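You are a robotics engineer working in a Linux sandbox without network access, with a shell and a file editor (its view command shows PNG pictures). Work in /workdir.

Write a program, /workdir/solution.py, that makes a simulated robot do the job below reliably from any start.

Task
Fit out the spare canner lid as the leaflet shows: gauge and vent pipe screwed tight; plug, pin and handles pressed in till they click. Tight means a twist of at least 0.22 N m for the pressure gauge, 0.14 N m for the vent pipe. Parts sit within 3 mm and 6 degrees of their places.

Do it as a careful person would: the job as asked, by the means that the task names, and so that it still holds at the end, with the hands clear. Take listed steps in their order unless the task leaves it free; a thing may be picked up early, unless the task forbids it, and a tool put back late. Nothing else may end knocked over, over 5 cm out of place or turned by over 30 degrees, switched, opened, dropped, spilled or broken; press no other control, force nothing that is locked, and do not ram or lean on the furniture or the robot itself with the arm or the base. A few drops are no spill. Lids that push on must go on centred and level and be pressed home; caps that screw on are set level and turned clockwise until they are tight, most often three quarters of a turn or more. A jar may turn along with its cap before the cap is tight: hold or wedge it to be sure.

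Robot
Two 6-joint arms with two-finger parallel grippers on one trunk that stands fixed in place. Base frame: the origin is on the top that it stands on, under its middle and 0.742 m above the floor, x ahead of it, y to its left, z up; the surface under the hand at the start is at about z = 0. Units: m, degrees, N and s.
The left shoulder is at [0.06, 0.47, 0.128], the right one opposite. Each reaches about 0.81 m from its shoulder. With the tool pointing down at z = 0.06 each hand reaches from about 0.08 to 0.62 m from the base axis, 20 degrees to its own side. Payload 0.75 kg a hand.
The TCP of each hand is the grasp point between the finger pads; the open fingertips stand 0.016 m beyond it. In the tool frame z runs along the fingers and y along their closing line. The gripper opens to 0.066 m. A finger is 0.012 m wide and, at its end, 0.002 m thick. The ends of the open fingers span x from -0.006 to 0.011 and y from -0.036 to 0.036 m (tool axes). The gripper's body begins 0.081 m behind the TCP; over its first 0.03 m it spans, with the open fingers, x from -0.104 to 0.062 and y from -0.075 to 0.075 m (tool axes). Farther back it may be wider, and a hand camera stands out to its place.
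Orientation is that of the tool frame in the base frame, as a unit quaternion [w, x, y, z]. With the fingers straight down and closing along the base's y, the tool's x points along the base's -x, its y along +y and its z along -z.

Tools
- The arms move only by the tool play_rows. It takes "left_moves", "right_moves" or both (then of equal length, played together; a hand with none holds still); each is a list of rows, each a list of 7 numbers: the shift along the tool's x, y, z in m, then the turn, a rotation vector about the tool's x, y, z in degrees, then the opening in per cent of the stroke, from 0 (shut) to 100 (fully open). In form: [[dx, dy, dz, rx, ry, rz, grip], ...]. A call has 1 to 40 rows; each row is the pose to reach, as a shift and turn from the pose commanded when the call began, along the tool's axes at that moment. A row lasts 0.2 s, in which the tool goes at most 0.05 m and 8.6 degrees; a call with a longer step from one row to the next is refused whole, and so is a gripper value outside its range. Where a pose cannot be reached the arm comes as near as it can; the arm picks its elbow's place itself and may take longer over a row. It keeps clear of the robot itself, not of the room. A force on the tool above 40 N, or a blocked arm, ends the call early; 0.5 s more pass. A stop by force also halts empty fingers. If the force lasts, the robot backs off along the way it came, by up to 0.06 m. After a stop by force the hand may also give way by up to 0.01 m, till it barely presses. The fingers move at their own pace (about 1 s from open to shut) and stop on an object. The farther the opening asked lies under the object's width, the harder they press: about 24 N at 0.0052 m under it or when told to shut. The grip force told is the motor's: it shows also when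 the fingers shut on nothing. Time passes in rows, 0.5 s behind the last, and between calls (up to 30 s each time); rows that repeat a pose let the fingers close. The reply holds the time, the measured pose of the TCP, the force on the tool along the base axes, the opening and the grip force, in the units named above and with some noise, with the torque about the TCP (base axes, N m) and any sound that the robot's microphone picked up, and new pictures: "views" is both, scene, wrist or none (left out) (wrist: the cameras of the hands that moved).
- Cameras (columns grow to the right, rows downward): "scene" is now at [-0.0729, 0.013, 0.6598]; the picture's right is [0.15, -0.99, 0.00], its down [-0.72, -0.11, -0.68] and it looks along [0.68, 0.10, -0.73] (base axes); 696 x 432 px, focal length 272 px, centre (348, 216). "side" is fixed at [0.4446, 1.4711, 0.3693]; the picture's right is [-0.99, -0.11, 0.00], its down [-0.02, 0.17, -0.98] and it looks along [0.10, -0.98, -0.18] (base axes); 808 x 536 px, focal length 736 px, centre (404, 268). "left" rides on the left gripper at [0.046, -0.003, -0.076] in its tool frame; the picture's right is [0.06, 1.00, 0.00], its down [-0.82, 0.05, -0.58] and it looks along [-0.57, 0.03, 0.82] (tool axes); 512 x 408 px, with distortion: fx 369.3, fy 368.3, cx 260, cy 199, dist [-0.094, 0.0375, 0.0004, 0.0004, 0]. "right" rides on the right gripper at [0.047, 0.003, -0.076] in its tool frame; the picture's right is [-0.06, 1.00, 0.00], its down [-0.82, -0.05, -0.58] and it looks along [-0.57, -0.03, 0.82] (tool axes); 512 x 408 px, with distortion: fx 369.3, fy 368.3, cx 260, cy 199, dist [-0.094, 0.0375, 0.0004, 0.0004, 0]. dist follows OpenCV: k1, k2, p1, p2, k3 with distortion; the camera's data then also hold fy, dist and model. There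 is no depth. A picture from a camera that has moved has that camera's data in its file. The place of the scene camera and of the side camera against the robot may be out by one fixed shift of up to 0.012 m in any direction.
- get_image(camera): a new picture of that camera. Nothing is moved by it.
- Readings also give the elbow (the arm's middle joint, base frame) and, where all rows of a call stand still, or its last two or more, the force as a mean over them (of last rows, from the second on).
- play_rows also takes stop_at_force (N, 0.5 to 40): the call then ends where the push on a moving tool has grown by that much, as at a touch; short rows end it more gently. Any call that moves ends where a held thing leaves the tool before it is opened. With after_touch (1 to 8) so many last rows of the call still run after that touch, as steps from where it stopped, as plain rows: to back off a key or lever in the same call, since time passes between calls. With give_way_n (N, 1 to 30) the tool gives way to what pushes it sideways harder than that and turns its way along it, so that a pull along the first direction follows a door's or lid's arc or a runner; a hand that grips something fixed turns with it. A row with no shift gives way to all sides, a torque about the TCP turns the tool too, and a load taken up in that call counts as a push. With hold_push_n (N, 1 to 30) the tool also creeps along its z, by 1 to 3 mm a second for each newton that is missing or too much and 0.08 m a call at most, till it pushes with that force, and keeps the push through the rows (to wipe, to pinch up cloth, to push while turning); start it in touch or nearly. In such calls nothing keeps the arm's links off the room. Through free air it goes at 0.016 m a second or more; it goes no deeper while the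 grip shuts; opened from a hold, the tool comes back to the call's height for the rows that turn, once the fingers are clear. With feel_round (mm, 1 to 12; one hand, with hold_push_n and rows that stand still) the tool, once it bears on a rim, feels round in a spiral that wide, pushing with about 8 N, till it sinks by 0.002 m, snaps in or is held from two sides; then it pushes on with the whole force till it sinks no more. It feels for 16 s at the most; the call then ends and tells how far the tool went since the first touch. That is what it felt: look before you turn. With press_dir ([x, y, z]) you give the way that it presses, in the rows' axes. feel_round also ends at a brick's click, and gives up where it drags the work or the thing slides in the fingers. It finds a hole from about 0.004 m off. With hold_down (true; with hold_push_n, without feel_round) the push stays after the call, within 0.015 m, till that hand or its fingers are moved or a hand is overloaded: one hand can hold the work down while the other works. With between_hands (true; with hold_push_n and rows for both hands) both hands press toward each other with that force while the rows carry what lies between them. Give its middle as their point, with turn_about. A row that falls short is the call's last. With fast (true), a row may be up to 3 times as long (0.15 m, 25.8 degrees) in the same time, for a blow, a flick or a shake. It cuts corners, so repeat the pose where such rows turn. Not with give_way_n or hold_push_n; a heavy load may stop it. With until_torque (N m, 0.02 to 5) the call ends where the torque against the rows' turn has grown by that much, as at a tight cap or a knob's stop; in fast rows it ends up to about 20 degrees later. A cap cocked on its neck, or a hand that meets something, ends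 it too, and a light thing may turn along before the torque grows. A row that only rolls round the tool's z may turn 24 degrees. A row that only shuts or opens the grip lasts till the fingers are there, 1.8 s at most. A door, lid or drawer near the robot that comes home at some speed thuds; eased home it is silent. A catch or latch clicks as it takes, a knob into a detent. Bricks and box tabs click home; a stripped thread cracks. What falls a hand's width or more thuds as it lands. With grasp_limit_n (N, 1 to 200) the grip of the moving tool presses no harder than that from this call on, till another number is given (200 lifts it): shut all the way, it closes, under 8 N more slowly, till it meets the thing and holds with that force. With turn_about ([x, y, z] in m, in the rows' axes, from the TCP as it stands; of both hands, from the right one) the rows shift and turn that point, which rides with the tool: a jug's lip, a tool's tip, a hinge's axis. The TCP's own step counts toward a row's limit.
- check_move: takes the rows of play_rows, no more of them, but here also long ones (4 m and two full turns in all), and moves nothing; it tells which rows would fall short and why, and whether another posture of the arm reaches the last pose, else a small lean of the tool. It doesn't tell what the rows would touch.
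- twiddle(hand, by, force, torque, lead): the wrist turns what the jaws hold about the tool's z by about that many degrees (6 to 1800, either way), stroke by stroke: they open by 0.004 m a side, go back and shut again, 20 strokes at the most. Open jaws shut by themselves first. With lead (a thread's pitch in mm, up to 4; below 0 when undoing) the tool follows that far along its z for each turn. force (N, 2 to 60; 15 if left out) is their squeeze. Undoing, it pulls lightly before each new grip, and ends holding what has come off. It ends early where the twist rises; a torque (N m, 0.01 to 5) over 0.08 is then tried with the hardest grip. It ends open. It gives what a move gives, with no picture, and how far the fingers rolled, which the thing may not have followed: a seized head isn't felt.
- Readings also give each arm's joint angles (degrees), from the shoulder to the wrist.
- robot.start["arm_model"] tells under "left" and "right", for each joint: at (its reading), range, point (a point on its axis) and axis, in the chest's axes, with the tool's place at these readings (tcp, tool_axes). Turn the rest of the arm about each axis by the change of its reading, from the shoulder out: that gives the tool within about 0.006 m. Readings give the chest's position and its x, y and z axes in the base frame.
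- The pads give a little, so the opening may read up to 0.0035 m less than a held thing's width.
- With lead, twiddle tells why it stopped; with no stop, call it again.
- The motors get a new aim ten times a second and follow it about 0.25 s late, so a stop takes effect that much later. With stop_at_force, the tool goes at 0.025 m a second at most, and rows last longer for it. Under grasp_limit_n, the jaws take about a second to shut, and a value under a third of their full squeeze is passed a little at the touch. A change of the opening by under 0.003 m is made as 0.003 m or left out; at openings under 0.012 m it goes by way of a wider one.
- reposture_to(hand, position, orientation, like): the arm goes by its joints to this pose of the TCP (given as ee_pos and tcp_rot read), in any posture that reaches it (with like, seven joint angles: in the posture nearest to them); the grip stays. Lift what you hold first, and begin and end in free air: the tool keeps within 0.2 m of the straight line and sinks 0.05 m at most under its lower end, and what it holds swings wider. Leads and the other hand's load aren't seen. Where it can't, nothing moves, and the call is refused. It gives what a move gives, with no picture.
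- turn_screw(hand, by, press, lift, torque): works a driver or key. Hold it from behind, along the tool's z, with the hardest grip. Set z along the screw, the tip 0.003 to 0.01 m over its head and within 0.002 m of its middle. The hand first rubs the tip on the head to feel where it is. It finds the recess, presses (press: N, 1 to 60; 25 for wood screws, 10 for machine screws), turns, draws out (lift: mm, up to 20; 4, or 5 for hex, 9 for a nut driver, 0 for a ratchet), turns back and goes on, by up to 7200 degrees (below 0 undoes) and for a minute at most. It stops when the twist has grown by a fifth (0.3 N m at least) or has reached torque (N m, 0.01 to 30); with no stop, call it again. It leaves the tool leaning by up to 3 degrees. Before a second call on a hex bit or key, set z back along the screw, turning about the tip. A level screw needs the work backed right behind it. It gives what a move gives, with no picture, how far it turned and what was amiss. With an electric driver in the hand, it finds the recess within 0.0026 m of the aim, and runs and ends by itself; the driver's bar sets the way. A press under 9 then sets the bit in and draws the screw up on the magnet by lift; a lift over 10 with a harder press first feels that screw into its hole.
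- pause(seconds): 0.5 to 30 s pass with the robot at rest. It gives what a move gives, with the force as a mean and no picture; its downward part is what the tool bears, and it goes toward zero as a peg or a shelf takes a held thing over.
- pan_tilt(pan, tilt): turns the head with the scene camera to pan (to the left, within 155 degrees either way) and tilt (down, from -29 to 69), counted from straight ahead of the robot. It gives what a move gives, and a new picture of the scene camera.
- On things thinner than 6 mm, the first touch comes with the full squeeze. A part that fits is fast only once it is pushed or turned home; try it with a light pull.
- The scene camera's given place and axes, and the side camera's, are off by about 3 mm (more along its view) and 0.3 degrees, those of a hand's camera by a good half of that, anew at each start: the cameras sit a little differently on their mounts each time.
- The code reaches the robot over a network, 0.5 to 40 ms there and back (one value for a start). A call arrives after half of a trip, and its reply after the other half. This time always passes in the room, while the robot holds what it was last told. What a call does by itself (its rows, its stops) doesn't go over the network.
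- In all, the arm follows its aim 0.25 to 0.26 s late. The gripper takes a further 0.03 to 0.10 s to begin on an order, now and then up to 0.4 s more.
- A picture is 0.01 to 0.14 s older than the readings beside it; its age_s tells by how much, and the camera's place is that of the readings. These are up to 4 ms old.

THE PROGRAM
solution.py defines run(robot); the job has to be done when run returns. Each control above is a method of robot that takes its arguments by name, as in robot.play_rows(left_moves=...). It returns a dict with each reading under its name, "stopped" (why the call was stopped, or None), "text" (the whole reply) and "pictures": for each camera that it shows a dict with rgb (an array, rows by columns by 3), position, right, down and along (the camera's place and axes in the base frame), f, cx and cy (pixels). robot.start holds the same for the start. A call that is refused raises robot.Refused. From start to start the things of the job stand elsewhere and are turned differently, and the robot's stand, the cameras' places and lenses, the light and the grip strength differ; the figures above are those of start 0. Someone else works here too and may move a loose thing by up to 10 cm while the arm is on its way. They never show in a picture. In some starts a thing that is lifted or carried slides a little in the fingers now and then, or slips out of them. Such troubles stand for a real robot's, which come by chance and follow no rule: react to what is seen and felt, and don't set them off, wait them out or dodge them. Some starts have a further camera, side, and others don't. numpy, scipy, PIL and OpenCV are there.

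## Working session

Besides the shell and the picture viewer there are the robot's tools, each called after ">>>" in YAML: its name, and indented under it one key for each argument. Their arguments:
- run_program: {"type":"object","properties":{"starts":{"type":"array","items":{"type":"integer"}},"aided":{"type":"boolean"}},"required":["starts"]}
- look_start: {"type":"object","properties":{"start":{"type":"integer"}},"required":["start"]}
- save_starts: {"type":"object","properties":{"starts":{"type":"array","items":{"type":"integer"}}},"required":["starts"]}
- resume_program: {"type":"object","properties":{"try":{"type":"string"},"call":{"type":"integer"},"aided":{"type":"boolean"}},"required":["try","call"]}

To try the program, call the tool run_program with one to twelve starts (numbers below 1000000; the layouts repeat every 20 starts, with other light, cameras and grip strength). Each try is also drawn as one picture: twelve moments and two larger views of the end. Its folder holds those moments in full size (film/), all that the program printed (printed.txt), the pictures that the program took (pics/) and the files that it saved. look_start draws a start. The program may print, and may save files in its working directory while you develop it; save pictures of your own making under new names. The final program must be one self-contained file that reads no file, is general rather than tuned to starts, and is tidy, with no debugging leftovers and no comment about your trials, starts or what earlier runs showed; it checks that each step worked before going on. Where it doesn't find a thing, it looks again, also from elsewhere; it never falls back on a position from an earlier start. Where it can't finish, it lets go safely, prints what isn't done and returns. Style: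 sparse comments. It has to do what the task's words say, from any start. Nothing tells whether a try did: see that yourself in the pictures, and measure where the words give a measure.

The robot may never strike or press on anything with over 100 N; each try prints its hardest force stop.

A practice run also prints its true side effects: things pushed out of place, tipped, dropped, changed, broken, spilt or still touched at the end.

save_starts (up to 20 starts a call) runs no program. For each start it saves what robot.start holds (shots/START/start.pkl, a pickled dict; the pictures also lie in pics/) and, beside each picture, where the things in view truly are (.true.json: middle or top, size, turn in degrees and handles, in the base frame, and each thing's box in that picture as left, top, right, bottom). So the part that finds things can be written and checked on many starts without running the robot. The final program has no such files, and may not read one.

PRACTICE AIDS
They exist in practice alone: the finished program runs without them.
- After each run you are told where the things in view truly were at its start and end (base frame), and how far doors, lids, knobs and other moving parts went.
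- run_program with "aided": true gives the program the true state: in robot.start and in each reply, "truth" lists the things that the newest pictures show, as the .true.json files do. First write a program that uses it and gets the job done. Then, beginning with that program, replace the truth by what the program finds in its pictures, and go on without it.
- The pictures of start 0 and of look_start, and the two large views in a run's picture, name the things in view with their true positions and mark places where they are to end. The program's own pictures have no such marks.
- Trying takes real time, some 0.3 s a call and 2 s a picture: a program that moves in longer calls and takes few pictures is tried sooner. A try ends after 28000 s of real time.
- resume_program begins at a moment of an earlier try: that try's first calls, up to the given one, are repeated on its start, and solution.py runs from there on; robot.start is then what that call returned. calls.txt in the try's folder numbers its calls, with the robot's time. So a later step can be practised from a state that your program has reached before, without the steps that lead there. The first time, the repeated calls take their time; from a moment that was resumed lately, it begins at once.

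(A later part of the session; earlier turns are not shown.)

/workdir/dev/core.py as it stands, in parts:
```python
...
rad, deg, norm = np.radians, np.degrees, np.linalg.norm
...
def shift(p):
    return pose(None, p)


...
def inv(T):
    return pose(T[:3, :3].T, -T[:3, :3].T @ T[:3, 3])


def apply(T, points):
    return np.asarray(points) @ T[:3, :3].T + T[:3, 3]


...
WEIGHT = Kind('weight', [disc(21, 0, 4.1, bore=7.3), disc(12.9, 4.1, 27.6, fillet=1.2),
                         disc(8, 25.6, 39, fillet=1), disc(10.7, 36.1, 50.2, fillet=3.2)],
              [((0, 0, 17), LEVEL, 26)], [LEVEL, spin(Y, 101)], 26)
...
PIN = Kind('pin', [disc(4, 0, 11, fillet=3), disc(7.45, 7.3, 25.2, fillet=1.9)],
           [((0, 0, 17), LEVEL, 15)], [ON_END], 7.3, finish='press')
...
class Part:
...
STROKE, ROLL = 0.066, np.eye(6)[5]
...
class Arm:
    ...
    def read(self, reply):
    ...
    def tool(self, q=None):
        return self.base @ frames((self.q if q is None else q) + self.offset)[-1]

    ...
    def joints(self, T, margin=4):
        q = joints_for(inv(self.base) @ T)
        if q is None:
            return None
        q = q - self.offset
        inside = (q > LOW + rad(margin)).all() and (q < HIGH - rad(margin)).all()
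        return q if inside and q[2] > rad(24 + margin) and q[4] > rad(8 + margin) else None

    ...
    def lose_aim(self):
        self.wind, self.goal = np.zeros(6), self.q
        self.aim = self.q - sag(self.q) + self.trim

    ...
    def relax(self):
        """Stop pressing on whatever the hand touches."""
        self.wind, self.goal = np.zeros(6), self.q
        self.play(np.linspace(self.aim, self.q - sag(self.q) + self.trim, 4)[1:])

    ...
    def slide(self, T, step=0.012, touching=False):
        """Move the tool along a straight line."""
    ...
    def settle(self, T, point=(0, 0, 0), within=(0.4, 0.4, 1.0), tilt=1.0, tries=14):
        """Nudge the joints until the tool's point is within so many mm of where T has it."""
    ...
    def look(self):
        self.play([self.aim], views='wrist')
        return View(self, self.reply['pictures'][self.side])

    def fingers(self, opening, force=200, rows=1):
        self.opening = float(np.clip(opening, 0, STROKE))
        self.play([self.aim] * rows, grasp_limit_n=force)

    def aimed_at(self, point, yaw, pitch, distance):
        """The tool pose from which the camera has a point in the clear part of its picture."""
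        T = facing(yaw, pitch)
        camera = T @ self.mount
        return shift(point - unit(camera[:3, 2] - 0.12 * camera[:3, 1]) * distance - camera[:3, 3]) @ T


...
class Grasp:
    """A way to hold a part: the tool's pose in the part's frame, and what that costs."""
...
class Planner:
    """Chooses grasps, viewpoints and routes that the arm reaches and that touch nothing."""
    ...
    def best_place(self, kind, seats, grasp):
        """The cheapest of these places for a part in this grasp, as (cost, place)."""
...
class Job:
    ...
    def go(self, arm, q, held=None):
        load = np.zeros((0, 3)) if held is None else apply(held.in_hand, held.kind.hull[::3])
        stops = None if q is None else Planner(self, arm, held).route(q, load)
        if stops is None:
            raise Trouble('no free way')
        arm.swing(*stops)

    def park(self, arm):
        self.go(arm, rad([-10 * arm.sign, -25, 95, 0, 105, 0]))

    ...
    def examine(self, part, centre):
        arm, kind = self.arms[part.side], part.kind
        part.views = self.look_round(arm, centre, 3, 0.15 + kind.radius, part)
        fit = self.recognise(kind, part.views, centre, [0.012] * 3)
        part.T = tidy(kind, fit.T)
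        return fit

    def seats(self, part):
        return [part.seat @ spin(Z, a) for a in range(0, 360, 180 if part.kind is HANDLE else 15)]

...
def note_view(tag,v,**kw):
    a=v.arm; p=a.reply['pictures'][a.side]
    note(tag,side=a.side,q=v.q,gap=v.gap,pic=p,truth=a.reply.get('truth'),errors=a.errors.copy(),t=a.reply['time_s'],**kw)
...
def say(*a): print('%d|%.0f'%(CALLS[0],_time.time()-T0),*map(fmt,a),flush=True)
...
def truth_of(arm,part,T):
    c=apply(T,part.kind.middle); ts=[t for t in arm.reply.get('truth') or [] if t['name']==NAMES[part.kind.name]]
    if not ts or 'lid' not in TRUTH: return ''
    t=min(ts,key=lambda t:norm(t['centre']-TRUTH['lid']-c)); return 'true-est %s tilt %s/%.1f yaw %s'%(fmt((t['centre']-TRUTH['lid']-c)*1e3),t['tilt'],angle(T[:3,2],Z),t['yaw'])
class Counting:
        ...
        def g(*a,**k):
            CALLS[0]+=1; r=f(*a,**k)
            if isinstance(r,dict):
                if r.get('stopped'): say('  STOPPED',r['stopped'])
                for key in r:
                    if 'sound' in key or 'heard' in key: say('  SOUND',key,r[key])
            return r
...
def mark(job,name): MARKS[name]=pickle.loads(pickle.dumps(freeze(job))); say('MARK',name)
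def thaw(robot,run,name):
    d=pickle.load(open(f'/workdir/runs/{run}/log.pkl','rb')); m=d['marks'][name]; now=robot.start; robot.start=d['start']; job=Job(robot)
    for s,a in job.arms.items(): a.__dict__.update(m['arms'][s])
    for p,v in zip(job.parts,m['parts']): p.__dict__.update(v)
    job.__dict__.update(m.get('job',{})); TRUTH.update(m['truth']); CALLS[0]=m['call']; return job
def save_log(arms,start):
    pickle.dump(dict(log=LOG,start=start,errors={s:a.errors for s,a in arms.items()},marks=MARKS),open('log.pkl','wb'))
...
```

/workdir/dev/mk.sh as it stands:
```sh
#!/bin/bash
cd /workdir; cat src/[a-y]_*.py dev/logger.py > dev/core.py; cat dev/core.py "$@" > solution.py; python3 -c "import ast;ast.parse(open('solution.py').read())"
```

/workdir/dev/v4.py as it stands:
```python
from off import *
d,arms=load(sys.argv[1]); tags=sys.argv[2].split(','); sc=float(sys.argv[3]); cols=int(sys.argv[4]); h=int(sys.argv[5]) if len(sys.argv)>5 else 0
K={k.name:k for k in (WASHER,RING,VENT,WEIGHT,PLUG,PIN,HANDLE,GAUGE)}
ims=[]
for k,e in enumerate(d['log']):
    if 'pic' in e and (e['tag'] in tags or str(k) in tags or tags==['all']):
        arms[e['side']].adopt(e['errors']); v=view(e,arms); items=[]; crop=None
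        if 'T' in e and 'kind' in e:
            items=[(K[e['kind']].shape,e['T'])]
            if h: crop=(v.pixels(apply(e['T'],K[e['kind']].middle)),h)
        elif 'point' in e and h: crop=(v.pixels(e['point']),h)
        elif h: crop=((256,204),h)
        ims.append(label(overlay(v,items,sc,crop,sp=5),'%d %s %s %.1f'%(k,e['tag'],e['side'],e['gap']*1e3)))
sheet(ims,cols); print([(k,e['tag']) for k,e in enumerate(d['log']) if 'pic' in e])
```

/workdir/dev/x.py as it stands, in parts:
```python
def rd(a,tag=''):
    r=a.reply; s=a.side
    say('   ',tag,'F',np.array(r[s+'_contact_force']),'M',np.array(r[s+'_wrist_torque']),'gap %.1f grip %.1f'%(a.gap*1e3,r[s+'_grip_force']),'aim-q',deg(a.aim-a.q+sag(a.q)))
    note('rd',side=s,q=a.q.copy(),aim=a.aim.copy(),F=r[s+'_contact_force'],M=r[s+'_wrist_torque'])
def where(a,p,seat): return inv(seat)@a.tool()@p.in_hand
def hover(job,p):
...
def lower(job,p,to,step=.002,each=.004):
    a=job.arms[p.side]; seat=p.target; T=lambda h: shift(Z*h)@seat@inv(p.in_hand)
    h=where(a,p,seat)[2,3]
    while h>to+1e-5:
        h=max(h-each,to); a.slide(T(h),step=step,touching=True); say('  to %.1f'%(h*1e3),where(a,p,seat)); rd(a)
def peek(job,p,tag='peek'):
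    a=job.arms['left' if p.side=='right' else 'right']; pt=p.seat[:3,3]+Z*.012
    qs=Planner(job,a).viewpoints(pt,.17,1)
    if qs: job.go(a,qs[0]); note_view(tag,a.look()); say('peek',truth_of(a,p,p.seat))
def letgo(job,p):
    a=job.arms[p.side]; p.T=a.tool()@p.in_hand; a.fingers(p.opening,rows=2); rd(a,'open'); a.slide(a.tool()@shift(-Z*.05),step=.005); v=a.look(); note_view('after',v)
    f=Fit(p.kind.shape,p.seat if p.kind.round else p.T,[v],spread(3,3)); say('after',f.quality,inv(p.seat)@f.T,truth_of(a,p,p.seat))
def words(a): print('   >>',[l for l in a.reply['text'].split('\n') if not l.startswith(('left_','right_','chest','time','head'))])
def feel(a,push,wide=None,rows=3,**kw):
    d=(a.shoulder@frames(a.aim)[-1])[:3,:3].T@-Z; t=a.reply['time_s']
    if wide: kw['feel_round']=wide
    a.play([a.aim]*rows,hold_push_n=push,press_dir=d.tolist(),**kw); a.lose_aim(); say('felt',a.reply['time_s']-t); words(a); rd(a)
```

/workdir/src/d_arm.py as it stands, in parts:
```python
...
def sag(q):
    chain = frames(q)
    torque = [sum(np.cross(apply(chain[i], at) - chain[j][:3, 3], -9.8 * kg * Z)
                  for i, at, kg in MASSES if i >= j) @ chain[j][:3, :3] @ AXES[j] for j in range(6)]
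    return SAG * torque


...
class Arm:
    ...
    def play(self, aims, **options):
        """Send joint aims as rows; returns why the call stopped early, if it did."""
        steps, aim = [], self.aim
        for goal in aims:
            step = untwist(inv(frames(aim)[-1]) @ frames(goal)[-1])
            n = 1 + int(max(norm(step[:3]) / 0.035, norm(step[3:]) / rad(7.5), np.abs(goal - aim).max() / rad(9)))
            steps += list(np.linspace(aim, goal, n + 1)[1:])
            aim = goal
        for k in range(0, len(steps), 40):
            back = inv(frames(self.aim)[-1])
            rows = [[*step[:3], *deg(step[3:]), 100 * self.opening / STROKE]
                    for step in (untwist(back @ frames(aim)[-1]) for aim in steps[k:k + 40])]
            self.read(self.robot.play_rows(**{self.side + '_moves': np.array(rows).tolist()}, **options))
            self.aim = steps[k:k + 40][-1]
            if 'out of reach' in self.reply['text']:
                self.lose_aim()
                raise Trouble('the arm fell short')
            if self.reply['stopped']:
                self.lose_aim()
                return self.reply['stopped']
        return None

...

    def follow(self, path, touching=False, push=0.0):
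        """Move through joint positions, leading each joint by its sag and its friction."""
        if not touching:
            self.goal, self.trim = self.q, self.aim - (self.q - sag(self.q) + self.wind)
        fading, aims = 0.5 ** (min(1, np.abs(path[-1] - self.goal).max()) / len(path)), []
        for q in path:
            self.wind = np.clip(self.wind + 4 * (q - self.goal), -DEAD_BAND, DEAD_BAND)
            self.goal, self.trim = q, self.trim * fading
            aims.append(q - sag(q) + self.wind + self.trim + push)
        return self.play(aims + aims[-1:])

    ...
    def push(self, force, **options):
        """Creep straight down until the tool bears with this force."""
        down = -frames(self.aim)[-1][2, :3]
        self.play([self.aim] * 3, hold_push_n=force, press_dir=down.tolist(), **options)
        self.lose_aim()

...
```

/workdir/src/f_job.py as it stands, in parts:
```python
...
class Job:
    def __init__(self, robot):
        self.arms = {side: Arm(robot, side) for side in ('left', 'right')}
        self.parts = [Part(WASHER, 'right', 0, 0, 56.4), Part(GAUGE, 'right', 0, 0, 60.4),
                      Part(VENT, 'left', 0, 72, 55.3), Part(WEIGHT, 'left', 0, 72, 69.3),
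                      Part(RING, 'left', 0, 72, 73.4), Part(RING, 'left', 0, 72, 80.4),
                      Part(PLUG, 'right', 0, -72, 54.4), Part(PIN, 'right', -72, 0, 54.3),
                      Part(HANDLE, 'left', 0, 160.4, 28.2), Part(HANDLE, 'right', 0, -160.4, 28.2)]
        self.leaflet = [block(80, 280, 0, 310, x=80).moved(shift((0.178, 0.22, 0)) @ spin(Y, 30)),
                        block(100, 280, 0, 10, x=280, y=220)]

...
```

>>> resume_program:
  try: "023_start4"
  call: 448
  aided: true

```text
start 4: the program crashed; ended at 1112 s after 67 calls; force stops 0; side effects: none; picture: runs/026_start4/film.png
truly, at the start (base frame, m): gauge washer middle [0.395, -0.315, 0.022], turned -90.0 degrees; regulator weight middle [0.432, 0.265, 0.037], turned -94.0 degrees; weight ring middle [0.32, 0.23, 0.024], turned -90.0 degrees; weight ring middle [0.32, 0.315, 0.024], turned -90.0 degrees; pressure gauge middle [0.484, -0.172, 0.019], turned -128.0 degrees; vent pipe middle [0.107, 0.123, 0.01], turned -37.0 degrees; safety plug middle [0.442, -0.314, 0.022], turned -146.0 degrees; lock pin middle [0.321, -0.286, 0.02], turned 61.0 degrees; lid handle middle [0.18, 0.281, 0.023], turned 71.0 degrees; lid handle middle [0.185, -0.336, 0.023], turned -40.0 degrees; spare canner lid middle [0.295, -0.005, 0.042], turned -90.0 degrees; canner board middle [0.305, -0.005, 0.016], turned -90.0 degrees; canner leaflet middle [0.575, 0.215, 0.133], turned -90.0 degrees
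truly, at the end (base frame, m): gauge washer middle [0.293, -0.001, 0.058], turned -38.0 degrees; regulator weight middle [0.293, 0.07, 0.098], turned -153.0 degrees; weight ring middle [0.295, 0.068, 0.098], turned -138.0 degrees; weight ring middle [0.32, 0.315, 0.024], turned -90.0 degrees; pressure gauge middle [0.294, -0.001, 0.099], turned -125.0 degrees; vent pipe middle [0.293, 0.071, 0.075], turned 146.0 degrees; safety plug middle [0.442, -0.314, 0.022], turned -146.0 degrees; lock pin middle [0.323, -0.287, 0.02], turned -14.0 degrees; lid handle middle [0.18, 0.281, 0.023], turned 71.0 degrees; lid handle middle [0.185, -0.336, 0.023], turned -40.0 degrees; spare canner lid middle [0.294, -0.001, 0.042], turned -89.0 degrees; canner board middle [0.305, -0.005, 0.016], turned -90.0 degrees; canner leaflet middle [0.575, 0.215, 0.133], turned -90.0 degrees; separator board middle [0.165, 0.135, -0.311], turned -90.0 degrees
(-2.29 -2.28 -0.94 -0.88 0.20 1.80)
507|136   to 35.8 [-0.7 -1.7 37.2 -0.4 0.4 -0.5]
507|136      F (2.70 -2.60 1.00) M (0.08 0.01 0.05) gap 43.6 grip 32.0 aim-q (-2.29 -1.27 -1.10 -1.04 0.52 1.57)
508|139   to 29.8 [-1.0 -1.8 32.2 -0.4 0.4 -0.6]
508|139      F (1.40 -0.30 2.10) M (0.06 0.02 0.10) gap 43.6 grip 31.7 aim-q (-2.25 -0.95 -0.87 -1.03 0.31 1.42)
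509|141   to 23.8 [-1.2 -2.0 28.7 -0.6 0.4 -0.6]
509|141      F (0.80 -0.20 7.90) M (0.11 0.13 -0.06) gap 43.6 grip 31.5 aim-q (-2.17 -0.74 -0.67 -1.13 0.14 1.42)
510|143   to 17.8 [-1.7 -2.8 27.7 -1.0 1.0 -0.6]
510|143      F (1.10 -2.00 13.60) M (0.14 0.11 -0.04) gap 43.3 grip 31.8 aim-q (-2.21 -0.12 -0.63 -1.00 0.24 1.26)
511|146   to 11.8 [-1.1 -1.6 22.3 -0.9 1.0 -0.6]
511|146      F (-0.90 -0.10 10.70) M (0.17 0.17 -0.03) gap 42.9 grip 30.3 aim-q (-2.17 0.13 -0.86 -0.93 0.16 1.20)
512|149   to 5.8 [-0.9 -1.2 20.6 -0.9 1.0 -0.2]
512|149      F (-3.30 5.30 17.00) M (0.02 0.19 -0.02) gap 42.9 grip 28.8 aim-q (-2.12 0.45 -0.53 -0.91 -0.48 1.49)
513|152   to 0.0 [-0.9 -1.3 20.3 -0.9 1.0 -0.2]
513|152      F (-3.30 3.60 24.70) M (0.24 0.43 -0.03) gap 42.9 grip 29.4 aim-q (-2.11 0.77 0.11 -0.90 -1.40 1.39)
514|191 felt 16.70
   >> ["left joints allow a turn about the tool's z of: [170.0, -170.0]", 'the left tool went since the first touch: [-0.0001, 0.0015, -0.0001]']
514|191      F (-3.90 -5.30 11.50) M (0.08 0.34 -0.02) gap 42.7 grip 29.2 aim-q (-1.86 -1.54 -1.49 -1.11 0.28 1.74)
514|191 [0.6 -0.2 20.1 0.3 1.3 -2.3]
Traceback (most recent call last):
  File "solution.py", line 1168, in run
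    try: run2(robot,job)
         ~~~~^^^^^^^^^^^
  File "solution.py", line 1176, in run2
    letgo(job,p); p.T=p.seat; mark(job,'part%d'%k)
    ~~~~~^^^^^^^
  File "solution.py", line 1159, in letgo
    a=job.arms[p.side]; p.T=a.tool()@p.in_hand; a.fingers(p.opening,rows=2); rd(a,'open'); a.slide(a.tool()@shift(-Z*.05),step=.005); v=a.look(); note_view('after',v)
                                                ~~~~~~~~~^^^^^^^^^^^^^^^^^^
  File "solution.py", line 741, in fingers
    self.play([self.aim] * rows, grasp_limit_n=force)
    ~~~~~~~~~^^^^^^^^^^^^^^^^^^^^^^^^^^^^^^^^^^^^^^^^
  File "solution.py", line 652, in play
    raise Trouble('the arm fell short')
<run_path>.Trouble: the arm fell short
```

```bash
cd /workdir && cat runs/026_start4/printed.txt | head -70; tail -5 runs/026_start4/calls.txt | cut -c1-400; cd dev; python3 v4.py 026_start4 pre,held,after 1.6 4 130
```

```text
451|14 MARK vent tight
451|15 weight plan -0.16 (0, 0, 9, 0)
454|19 pre 0.66 0.67 [0.1 0.1 0.6 0.3 0.2 0.0] [0.1 0.0 0.6 0.3 0.2 0.0]
463|27 grip True [0.0 -0.6 -0.2 0.1 -0.0 0.1] [-0.3 -0.5 -0.4 0.1 -0.0 0.1] 24.90 26.00 32.50
465|30 held 0.61 230 [0.9 -0.0 -1.4 0.1 -2.2 0.0] 24.90 true-est (1.17 -2.03 -3.25) tilt 0/2.5 yaw -94.0
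467|35 held 0.61 229 [0.0 -0.0 -0.1 -0.1 0.2 -0.0] 24.90 true-est (-0.06 -1.05 -3.10) tilt 3/0.6 yaw -106.0
467|35 lid 0.48 158 (-0.20 0.66 0.54)
474|41 settled True [-0.2 0.0 28.0 -0.3 0.2 -0.1]
474|41      F (0.10 -1.80 -1.80) M (-0.05 0.02 0.06) gap 24.9 grip 32.1 aim-q (-0.16 -1.12 -0.40 -0.14 0.17 1.69)
475|43   to 22.0 [0.3 0.3 22.9 0.2 0.0 0.1]
475|43      F (2.30 -4.60 0.50) M (0.09 0.04 0.06) gap 24.9 grip 31.9 aim-q (0.12 -0.75 -0.09 -0.15 0.08 1.81)
476|45   to 16.0 [0.3 0.5 18.5 0.4 -0.1 0.1]
476|45      F (0.80 -0.50 1.70) M (0.10 0.01 0.07) gap 24.9 grip 31.7 aim-q (0.03 -0.03 0.03 0.05 -0.04 1.67)
477|48   to 10.0 [-0.1 0.2 13.7 0.2 -0.1 0.2]
477|48      F (-1.00 0.70 3.30) M (0.13 0.04 0.06) gap 24.9 grip 32.4 aim-q (-0.00 -0.02 0.28 0.01 -0.44 1.79)
478|51   to 4.0 [0.1 0.0 7.5 0.4 -0.2 0.2]
478|51      F (-0.20 0.80 2.90) M (0.08 0.03 0.09) gap 24.9 grip 32.4 aim-q (-0.05 0.19 -0.08 0.15 -0.06 1.70)
479|53   to 0.0 [0.1 0.1 6.7 0.4 -0.2 0.3]
479|53      F (-0.90 1.60 9.90) M (0.14 0.07 0.04) gap 24.9 grip 31.8 aim-q (-0.04 0.35 0.31 0.15 -0.60 1.70)
480|86 felt 16.80
   >> ["left joints allow a turn about the tool's z of: [170.0, -180.0]", 'the left tool went since the first touch: [-0.0006, 0.0027, -0.0009]']
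480|86      F (-3.30 -5.80 9.70) M (0.08 0.10 -0.04) gap 24.9 grip 31.9 aim-q (-0.13 -0.84 -0.42 -0.01 0.07 1.34)
480|86 [0.4 -2.5 6.0 1.2 -1.3 -1.9]
481|89     open F (0.10 -0.10 0.00) M (0.00 0.04 0.03) gap 39.8 grip 0.1 aim-q (-0.11 -0.85 -0.41 -0.01 0.06 1.36)
483|95 after 0.38 [-0.7 0.9 -0.1 1.4 1.0 -0.0] true-est (0.00 3.00 6.60) tilt 5/0.0 yaw -122.0
483|95 MARK part3
483|97 ring plan 0.42 (0, 0, 6, 0)
486|104 pre 0.67 0.68 [0.4 0.4 1.0 1.7 -1.9 0.0] [0.4 0.4 1.0 1.8 -2.2 0.0]
494|112 grip True [0.3 0.0 -0.5 -0.1 0.2 -0.0] [0.8 0.6 -0.2 -0.2 0.3 0.1] 43.60 45.00 32.50
496|116 held 0.74 378 [-0.2 0.2 0.4 1.0 -2.3 -0.0] 43.60 true-est (0.50 -0.45 -1.55) tilt 0/1.0 yaw -90.0
498|121 held 0.69 379 [0.0 -0.1 0.1 -0.3 -0.3 -0.0] 43.60 true-est (0.12 -0.53 -1.01) tilt 0/0.8 yaw -142.0
498|121 lid 0.25 166 (-0.08 0.88 2.07)
505|131 settled True [-0.0 0.0 47.8 0.4 -0.2 0.1]
505|131      F (-0.90 1.30 -2.60) M (-0.06 -0.06 0.06) gap 43.6 grip 31.9 aim-q (-2.09 -2.03 -1.61 -1.36 0.21 2.19)
506|133   to 41.8 [-1.0 -0.8 42.9 -0.0 0.3 -0.4]
506|133      F (4.20 -7.50 0.70) M (0.01 0.07 0.09) gap 43.6 grip 31.9 aim-q (-2.29 -2.28 -0.94 -0.88 0.20 1.80)
507|136   to 35.8 [-0.7 -1.7 37.2 -0.4 0.4 -0.5]
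507|136      F (2.70 -2.60 1.00) M (0.08 0.01 0.05) gap 43.6 grip 32.0 aim-q (-2.29 -1.27 -1.10 -1.04 0.52 1.57)
508|139   to 29.8 [-1.0 -1.8 32.2 -0.4 0.4 -0.6]
508|139      F (1.40 -0.30 2.10) M (0.06 0.02 0.10) gap 43.6 grip 31.7 aim-q (-2.25 -0.95 -0.87 -1.03 0.31 1.42)
509|141   to 23.8 [-1.2 -2.0 28.7 -0.6 0.4 -0.6]
509|141      F (0.80 -0.20 7.90) M (0.11 0.13 -0.06) gap 43.6 grip 31.5 aim-q (-2.17 -0.74 -0.67 -1.13 0.14 1.42)
510|143   to 17.8 [-1.7 -2.8 27.7 -1.0 1.0 -0.6]
510|143      F (1.10 -2.00 13.60) M (0.14 0.11 -0.04) gap 43.3 grip 31.8 aim-q (-2.21 -0.12 -0.63 -1.00 0.24 1.26)
511|146   to 11.8 [-1.1 -1.6 22.3 -0.9 1.0 -0.6]
511|146      F (-0.90 -0.10 10.70) M (0.17 0.17 -0.03) gap 42.9 grip 30.3 aim-q (-2.17 0.13 -0.86 -0.93 0.16 1.20)
512|149   to 5.8 [-0.9 -1.2 20.6 -0.9 1.0 -0.2]
512|149      F (-3.30 5.30 17.00) M (0.02 0.19 -0.02) gap 42.9 grip 28.8 aim-q (-2.12 0.45 -0.53 -0.91 -0.48 1.49)
513|152   to 0.0 [-0.9 -1.3 20.3 -0.9 1.0 -0.2]
513|152      F (-3.30 3.60 24.70) M (0.24 0.43 -0.03) gap 42.9 grip 29.4 aim-q (-2.11 0.77 0.11 -0.90 -1.40 1.39)
514|191 felt 16.70
   >> ["left joints allow a turn about the tool's z of: [170.0, -170.0]", 'the left tool went since the first touch: [-0.0001, 0.0015, -0.0001]']
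514|191      F (-3.90 -5.30 11.50) M (0.08 0.34 -0.02) gap 42.7 grip 29.2 aim-q (-1.86 -1.54 -1.49 -1.11 0.28 1.74)
514|191 [0.6 -0.2 20.1 0.3 1.3 -2.3]
Traceback (most recent call last):
  File "solution.py", line 1168, in run
    try: run2(robot,job)
         ~~~~^^^^^^^^^^^
  File "solution.py", line 1176, in run2
    letgo(job,p); p.T=p.seat; mark(job,'part%d'%k)
    ~~~~~^^^^^^^
  File "solution.py", line 1159, in letgo
    a=job.arms[p.side]; p.T=a.tool()@p.in_hand; a.fingers(p.opening,rows=2); rd(a,'open'); a.slide(a.tool()@shift(-Z*.05),step=.005); v=a.look(); note_view('after',v)
                                                ~~~~~~~~~^^^^^^^^^^^^^^^^^^
  File "solution.py", line 741, in fingers
    self.play([self.aim] * rows, grasp_limit_n=force)
511 1090.8 s play_rows
512 1092.2 s play_rows
513 1093.3 s play_rows
514 1110.0 s play_rows
515 1111.7 s play_rows
[(0, 'pre'), (1, 'held'), (2, 'held'), (11, 'after'), (12, 'pre'), (13, 'held'), (14, 'held')]
```

View /workdir/view/a.png

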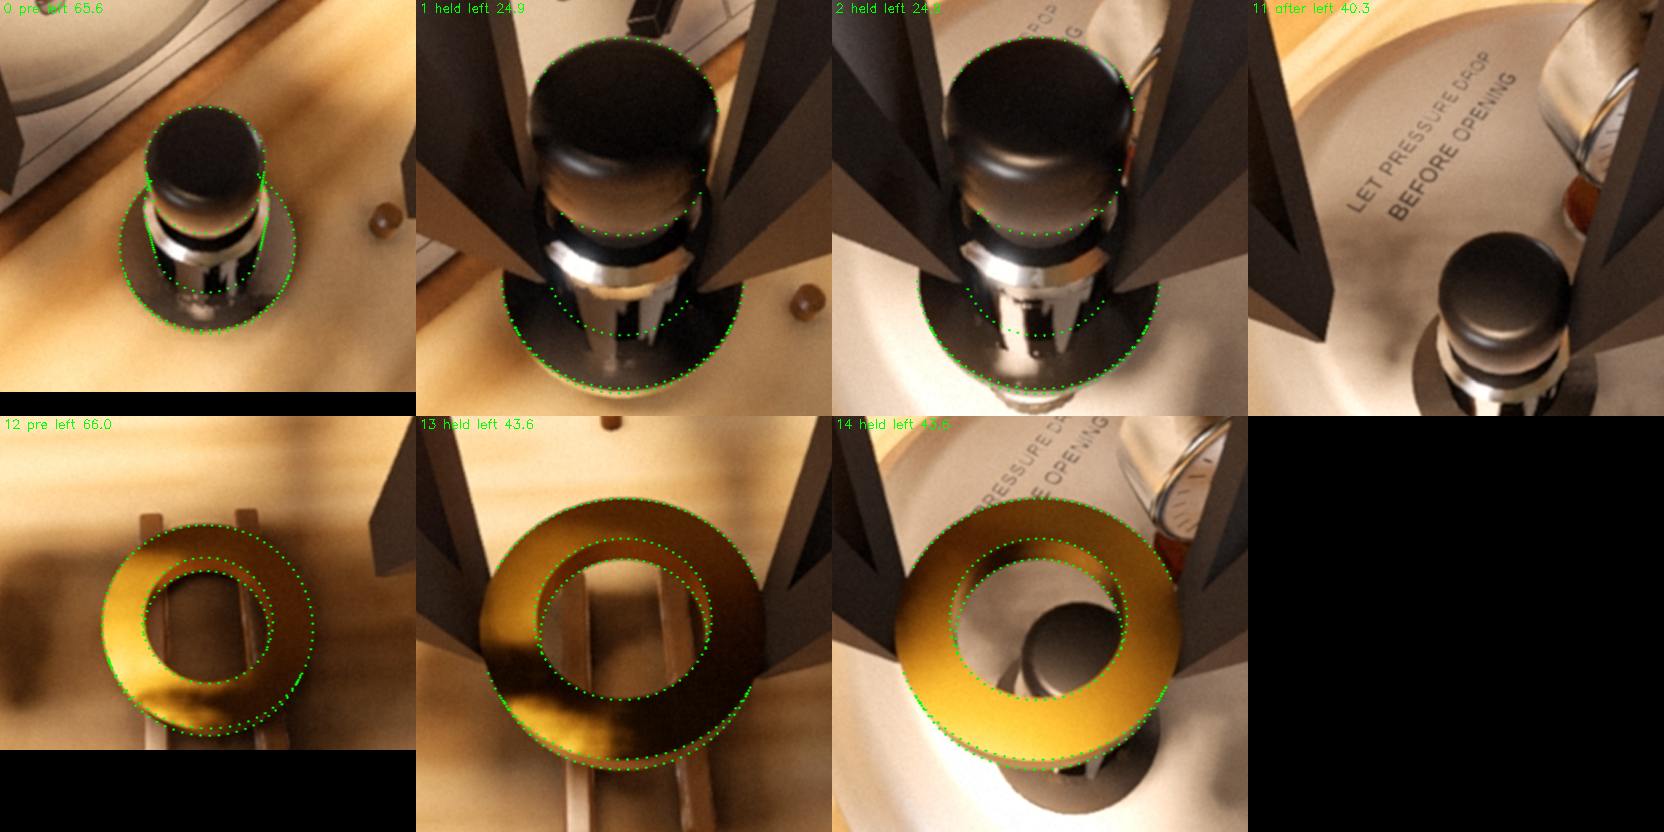

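```bash
cd /workdir && ls runs/026_start4 runs/026_start4/film; python3 -c "
from PIL import Image
im=Image.open('runs/026_start4/film.png'); print(im.size)"
```

```text
runs/026_start4:
calls.txt
film
film.png
log.pkl
pics
printed.txt
solution.py

runs/026_start4/film:
00_986s.png
01_986s.png
02_1048s.png
03_1048s.png
04_1048s.png
05_1048s.png
06_1110s.png
07_1110s.png
08_1110s.png
09_1110s.png
10_1112s.png
11_1112s.png
(1280, 1000)
```

View /workdir/runs/026_start4/film.png

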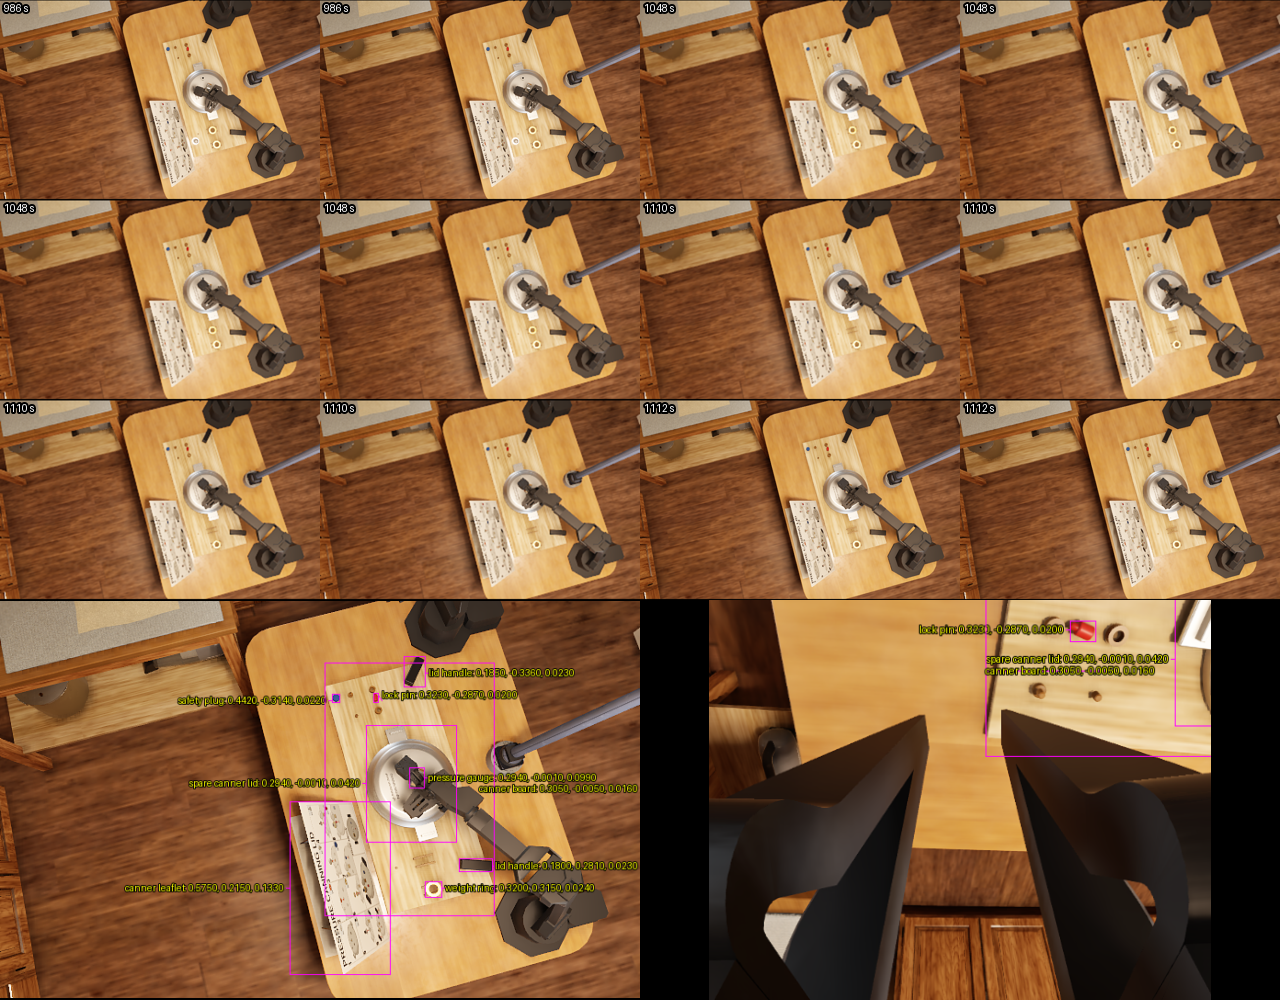

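```bash
cd /workdir && cat > dev/t13.py <<'E'
def run(robot):
    robot=Counting(robot); now=robot.start; job=thaw(robot,'026_start4','part3'); CALLS[0]=515
    print(now['text']); job.arms['left'].read(now); job.arms['left'].lose_aim(); job.arms['left'].opening=.059
    try: run2(robot,job)
    finally: save_log(job.arms,robot.start)
def run2(robot,job):
    L=job.arms['left']; R=job.arms['right']; p=job.parts[3]; pt=np.array([0,.072,.09])
    R.fingers(STROKE); L.slide(shift(Z*.08)@L.tool()); job.park(L)
    for yaw,pitch in ((30,45),(140,45),(50,10)):
        q=R.joints(R.aimed_at(pt,yaw,pitch,.17))
        if q is None: continue
        job.go(R,q); note_view('peek',R.look(),point=pt)
        for k in (2,3,4): say(truth_of(R,job.parts[k],job.parts[k].seat))
E
dev/mk.sh dev/x.py dev/t13.py
```

```text
(no output)
```

>>> resume_program:
  try: "026_start4"
  call: 515
  aided: true

```text
start 4: the program crashed; ended at 1130 s after 5 calls; force stops 0; side effects: none; picture: runs/027_start4/film.png
truly, at the start (base frame, m): gauge washer middle [0.395, -0.315, 0.022], turned -90.0 degrees; regulator weight middle [0.432, 0.265, 0.037], turned -94.0 degrees; weight ring middle [0.32, 0.23, 0.024], turned -90.0 degrees; weight ring middle [0.32, 0.315, 0.024], turned -90.0 degrees; pressure gauge middle [0.484, -0.172, 0.019], turned -128.0 degrees; vent pipe middle [0.107, 0.123, 0.01], turned -37.0 degrees; safety plug middle [0.442, -0.314, 0.022], turned -146.0 degrees; lock pin middle [0.321, -0.286, 0.02], turned 61.0 degrees; lid handle middle [0.18, 0.281, 0.023], turned 71.0 degrees; lid handle middle [0.185, -0.336, 0.023], turned -40.0 degrees; spare canner lid middle [0.295, -0.005, 0.042], turned -90.0 degrees; canner board middle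 [0.305, -0.005, 0.016], turned -90.0 degrees; canner leaflet middle [0.575, 0.215, 0.133], turned -90.0 degrees
truly, at the end (base frame, m): gauge washer middle [0.293, -0.001, 0.058], turned -38.0 degrees; regulator weight middle [0.294, 0.071, 0.098], turned -162.0 degrees; weight ring middle [0.296, 0.072, 0.098], turned -134.0 degrees; weight ring middle [0.32, 0.315, 0.024], turned -90.0 degrees; pressure gauge middle [0.294, -0.001, 0.099], turned -125.0 degrees; vent pipe middle [0.293, 0.071, 0.075], turned 146.0 degrees; safety plug middle [0.442, -0.314, 0.022], turned -146.0 degrees; lock pin middle [0.323, -0.287, 0.02], turned -14.0 degrees; lid handle middle [0.18, 0.281, 0.023], turned 71.0 degrees; lid handle middle [0.185, -0.336, 0.023], turned -40.0 degrees; spare canner lid middle [0.294, -0.001, 0.042], turned -89.0 degrees; canner board middle [0.305, -0.005, 0.016], turned -90.0 degrees; canner leaflet middle [0.575, 0.215, 0.133], turned -90.0 degrees; separator board middle [0.165, 0.135, -0.311], turned -90.0 degrees
time_s: 1111.7
left_ee_pos: [0.2964, 0.0629, 0.1061]
left_tcp_rot: [-0.008, 0.53, 0.848, 0.009]
left_contact_force: [0.2, 0.3, 0.7]
left_mean force: [0.11, -0.17, 0.29]
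left_wrist_torque: [0.03, -0.01, 0.03]
left_finger_gap: 0.0587
left_grip_force: 0.0
left_joint angles: [60.1, 25.5, 0.0, 77.5, -0.5, 78.3, -3.9]
left_elbow: [0.1511, 0.311, 0.3731]
left hand out of reach, approached as far as the arm can: row 1 (row 1: the arm can't take that pose from this posture; short by 0.0 m and 3.0 degrees)
right_ee_pos: [0.2928, -0.4331, 0.3331]
right_tcp_rot: [0.043, -0.093, 0.995, 0.001]
right_contact_force: [0.2, -0.1, 0.1]
right_mean force: [0.13, 0.32, -0.1]
right_wrist_torque: [-0.01, -0.03, 0.0]
right_finger_gap: 0.0205
right_grip_force: 0.1
right_joint angles: [9.2, -23.0, 0.0, 92.6, -0.2, 105.5, -1.6]
right_elbow: [-0.0022, -0.48, 0.427]
left joints allow a turn about the tool's z of: [170.0, -170.0]
chest position: [0.0, 0.0, 0.128]
chest axes: [[1.0, 0.0, 0.0], [0.0, 1.0, 0.0], [0.0, 0.0, 1.0]]
520|225 true-est (-2.00 4.00 -0.30) tilt 0/0.0 yaw 146.0
520|225 true-est (-1.00 4.00 3.60) tilt 5/0.0 yaw -162.0
520|225 true-est (1.00 5.00 21.10) tilt 32/0.0 yaw -134.0
Traceback (most recent call last):
  File "solution.py", line 1169, in run
    try: run2(robot,job)
         ~~~~^^^^^^^^^^^
  File "solution.py", line 1177, in run2
    job.go(R,q); note_view('peek',R.look(),point=pt)
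    ~~~~~~^^^^^
  File "solution.py", line 957, in go
    raise Trouble('no free way')
<run_path>.Trouble: no free way
```

```bash
cd /workdir/dev; python3 v4.py 027_start4 peek 4 2 110
```

```text
[(0, 'peek')]
```

View /workdir/view/a.png

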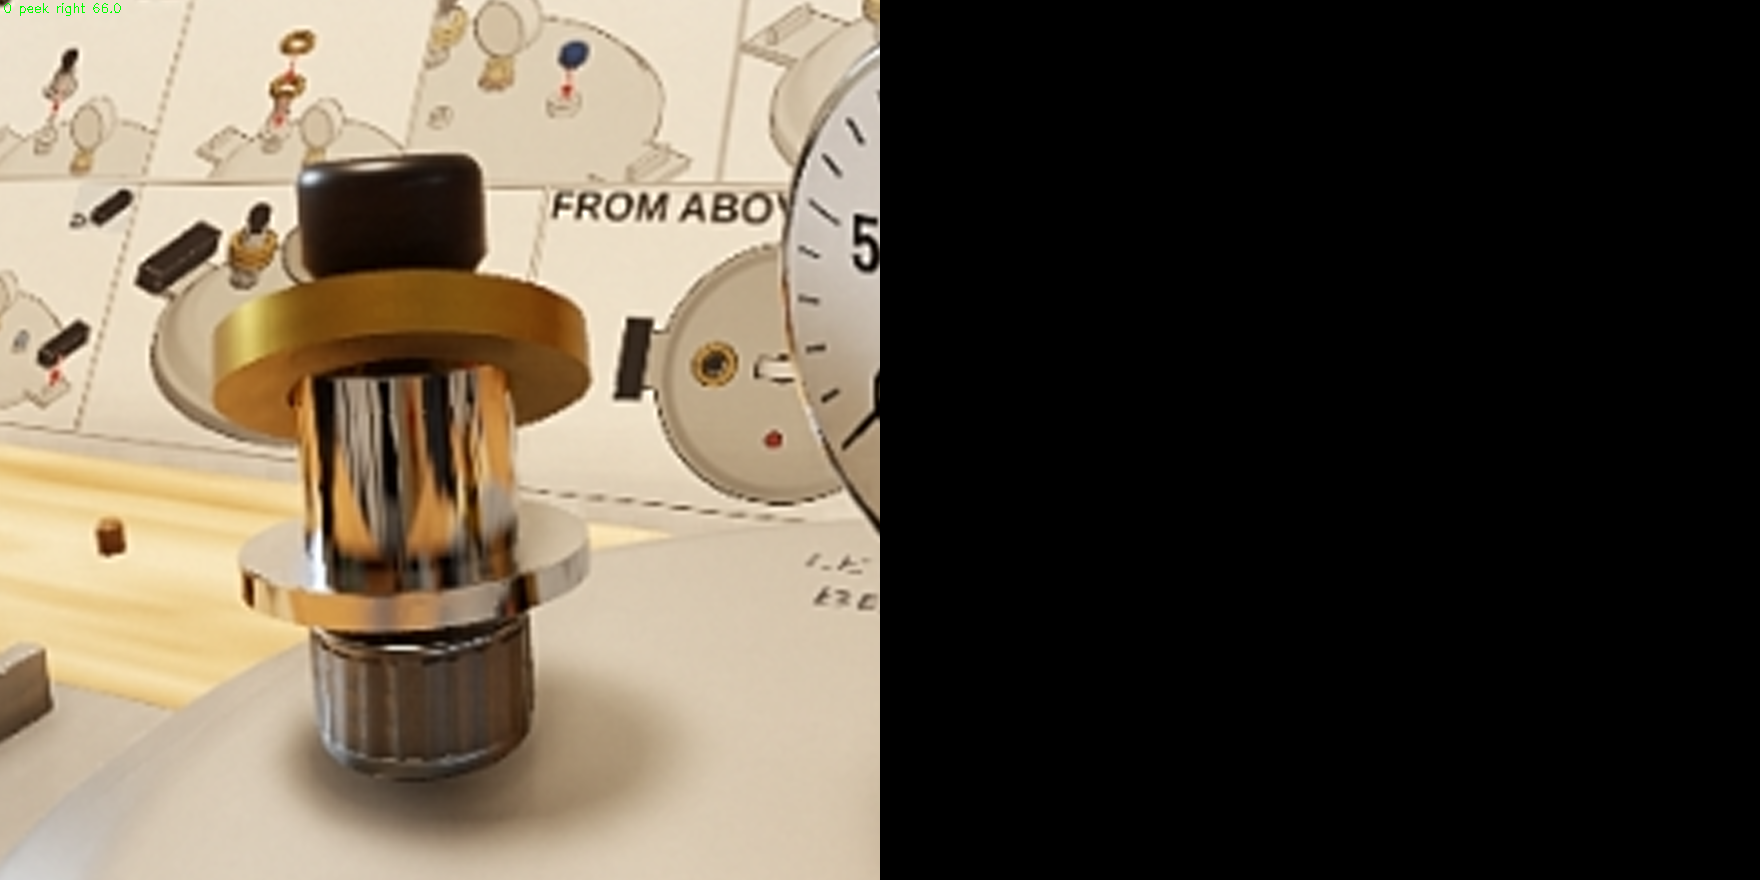

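```bash
cd /workdir && python3 - <<'E'
s=open('src/d_arm.py').read()
s=s.replace("""            if 'out of reach' in self.reply['text']:
""","""            if 'out of reach' in self.reply['text'] and np.abs(self.q - self.aim).max() > rad(5):
""")
s=s.replace("""        if not touching:
            self.goal, self.trim = self.q, self.aim - (self.q - sag(self.q) + self.wind)
""","""        if not touching:
            self.anchor()
""")
s=s.replace("""            self.goal, self.trim = self.q, self.aim - (self.q - sag(self.q) + self.wind)
            if norm(error""","""            self.anchor()
            if norm(error""")
s=s.replace("""    def follow(self""","""    def anchor(self):
        \"\"\"In free air: take up where the joints have come to rest against their aim.\"\"\"
        ideal = self.q - sag(self.q) + self.wind
        self.goal, self.trim = self.q, np.clip(self.aim - ideal, -rad(0.6), rad(0.6))
        self.aim = ideal + self.trim

    def follow(self""")
open('src/d_arm.py','w').write(s)
s=open('src/f_job.py').read()
s=s.replace("Part(WEIGHT, 'left', 0, 72, 69.3)","Part(WEIGHT, 'left', 0, 72, 73.2)").replace("0, 72, 73.4)","0, 72, 77.3)").replace("0, 72, 80.4)","0, 72, 84.3)")
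open('src/f_job.py','w').write(s)
E
cat > dev/t12.py <<'E'
def run(robot):
    robot=Counting(robot); job=thaw(robot,'026_start4','vent tight')
    try: run2(robot,job)
    finally: save_log(job.arms,robot.start)
def run2(robot,job):
    L=job.arms['left']; R=job.arms['right']
    job.park(L); p=job.parts[6]; hover(job,p); mark(job,'plug hover'); peek(job,p); lower(job,p,-.002,each=.002); note_view('peek',L.look(),point=p.seat[:3,3]); say(truth_of(L,p,p.seat)); words(R); mark(job,'plug down')
    R.push(28); words(R); rd(R); say(where(R,p,p.target)); note_view('peek',L.look(),point=p.seat[:3,3]); say(truth_of(L,p,p.seat)); mark(job,'plug pushed')
E
dev/mk.sh dev/x.py dev/t12.py
```

```text
(no output)
```

>>> resume_program:
  try: "026_start4"
  call: 451
  aided: true

```text
start 4: the program ran to its end; ended at 1047 s after 40 calls; force stops 0; side effects: cn plug is still touched; picture: runs/028_start4/film.png
truly, at the start (base frame, m): gauge washer middle [0.395, -0.315, 0.022], turned -90.0 degrees; regulator weight middle [0.432, 0.265, 0.037], turned -94.0 degrees; weight ring middle [0.32, 0.23, 0.024], turned -90.0 degrees; weight ring middle [0.32, 0.315, 0.024], turned -90.0 degrees; pressure gauge middle [0.484, -0.172, 0.019], turned -128.0 degrees; vent pipe middle [0.107, 0.123, 0.01], turned -37.0 degrees; safety plug middle [0.442, -0.314, 0.022], turned -146.0 degrees; lock pin middle [0.321, -0.286, 0.02], turned 61.0 degrees; lid handle middle [0.18, 0.281, 0.023], turned 71.0 degrees; lid handle middle [0.185, -0.336, 0.023], turned -40.0 degrees; spare canner lid middle [0.295, -0.005, 0.042], turned -90.0 degrees; canner board middle [0.305, -0.005, 0.016], turned -90.0 degrees; canner leaflet middle [0.575, 0.215,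 0.133], turned -90.0 degrees
truly, at the end (base frame, m): regulator weight middle [0.432, 0.265, 0.037], turned -94.0 degrees; weight ring middle [0.32, 0.23, 0.024], turned -90.0 degrees; weight ring middle [0.32, 0.315, 0.024], turned -90.0 degrees; pressure gauge middle [0.295, -0.005, 0.099], turned -125.0 degrees; vent pipe middle [0.295, 0.067, 0.075], turned 145.0 degrees; safety plug middle [0.295, -0.077, 0.064], turned -112.0 degrees; lock pin middle [0.323, -0.287, 0.02], turned -14.0 degrees; lid handle middle [0.18, 0.281, 0.023], turned 71.0 degrees; lid handle middle [0.185, -0.336, 0.023], turned -40.0 degrees; spare canner lid middle [0.295, -0.005, 0.042], turned -90.0 degrees; canner board middle [0.305, -0.005, 0.016], turned -90.0 degrees; canner leaflet middle [0.575, 0.215, 0.133], turned -90.0 degrees
452|20 plug plan 0.40 (0, 0, 4, 0)
455|25 pre 0.92 0.95 [-0.3 0.2 -0.2 0.5 -0.2 -0.0] [-0.2 0.2 -0.1 0.9 -0.6 -0.0]
467|34 grip False [-0.1 0.9 0.2 -0.2 -0.1 -0.1] [-0.1 0.5 0.1 -0.1 -0.1 0.3] 20.20 22.00 31.90
469|37 held 0.90 50 [-0.8 0.1 -0.1 0.2 0.7 0.0] 20.20 true-est (0.03 0.15 -1.21) tilt 1/0.9 yaw -145.0
471|42 held 0.87 50 [0.1 -0.0 -0.1 -0.0 -0.1 -0.0] 20.20 true-est (-0.66 -0.07 -0.40) tilt 1/0.2 yaw -113.0
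471|42 lid 0.70 130 (-0.38 -0.31 0.27)
482|53 settled True [0.4 0.0 9.5 -0.3 0.1 -0.1]
482|53      F (0.50 0.60 0.00) M (0.08 0.00 0.00) gap 20.2 grip 32.4 aim-q (0.28 0.35 -0.16 0.14 0.39 -0.02)
482|53 MARK plug hover
483|54   to 7.5 [-0.9 -0.4 6.1 0.2 0.3 -0.0]
483|54      F (1.40 3.30 -0.40) M (-0.06 -0.03 -0.02) gap 20.2 grip 32.2 aim-q (0.19 -0.03 -0.01 0.11 0.29 -0.23)
484|56   to 5.5 [-0.2 -1.0 5.5 0.2 0.2 0.1]
484|56      F (-0.60 -0.50 0.20) M (0.10 -0.10 -0.04) gap 20.2 grip 31.9 aim-q (0.27 0.56 0.10 0.16 0.18 -0.08)
485|58   to 3.5 [-0.3 -0.2 3.8 0.2 0.3 0.1]
485|58      F (-0.20 1.30 1.50) M (-0.07 0.02 -0.05) gap 20.2 grip 32.1 aim-q (0.20 0.66 0.36 0.11 -0.06 -0.14)
486|60   to 1.5 [-0.2 -0.1 2.1 0.2 0.4 0.1]
486|60      F (0.10 1.20 2.00) M (-0.06 0.05 0.00) gap 20.2 grip 31.7 aim-q (0.23 0.59 0.54 0.05 -0.27 -0.10)
487|62   to -0.5 [0.1 0.1 1.4 0.2 0.3 0.1]
487|62      F (0.20 2.00 5.50) M (-0.07 0.04 0.06) gap 20.2 grip 31.8 aim-q (0.20 0.68 0.65 0.11 -0.37 -0.16)
488|64   to -2.0 [0.4 0.2 1.2 0.3 0.2 0.1]
488|64      F (-0.80 0.10 8.00) M (-0.10 0.11 0.03) gap 20.2 grip 32.0 aim-q (0.22 0.82 0.69 0.07 -0.39 -0.13)
489|66 true-est (0.00 0.00 1.10) tilt 1/0.0 yaw -112.0
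   >> ["right joints allow a turn about the tool's z of: [170.0, -170.0]"]
489|66 MARK plug down
490|68   SOUND heard snap
   >> ["right joints allow a turn about the tool's z of: [170.0, -170.0]", 'heard: snap']
490|68      F (-4.50 -6.50 26.30) M (-0.44 0.33 0.00) gap 20.2 grip 32.0 aim-q (0.27 0.12 -0.17 0.27 0.29 -0.14)
490|68 [0.1 0.3 -0.2 0.6 -0.3 0.0]
491|71 true-est (0.00 0.00 0.10) tilt 0/0.0 yaw -112.0
491|71 MARK plug pushed
```

```bash
cd /workdir && cat > dev/t12.py <<'E'
def run(robot):
    robot=Counting(robot); job=thaw(robot,'028_start4','plug pushed')
    try: run2(robot,job)
    finally: save_log(job.arms,robot.start)
def run2(robot,job):
    L=job.arms['left']; R=job.arms['right']; p=job.parts[6]
    R.push(1); rd(R); say(where(R,p,p.target)); letgo(job,p); p.T=p.seat; mark(job,'plug done')
    for k in (7,9,8):
        p=job.parts[k]; a=job.arms[p.side]
        if k==8: job.park(R)
        f=job.examine(p,apply(p.T,p.kind.middle)); say(f.quality,truth_of(a,p,p.T))
        hover(job,p); mark(job,'hover%d'%k); lower(job,p,0,each=.003)
        if where(a,p,p.target)[2,3]>p.kind.entry-.003:
            a.relax(); feel(a,6,4); say(where(a,p,p.target))
        mark(job,'down%d'%k)
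        if k==7:
            a.relax(); letgo(job,p); p.T=p.seat; g=Grasp(PIN,0,0,0,5); c,seat=Planner(job,a,p).best_place(PIN,job.seats(p),g); at=seat@g.T; say(c)
            job.go(a,a.joints(shift(Z*.04)@at)); a.slide(shift(Z*.012)@at); a.settle(shift(Z*.012)@at,tries=4); a.slide(at,step=.003); a.settle(at,tries=4); a.fingers(0,rows=2); p.in_hand=inv(at)@seat; p.target=seat
        for F in (15,30):
            a.push(F); words(a); rd(a); say(where(a,p,p.target))
        a.push(1); rd(a); say(where(a,p,p.target)); letgo(job,p); p.T=p.seat; mark(job,'done%d'%k)
E
dev/mk.sh dev/x.py dev/t12.py
```

```text
(no output)
```

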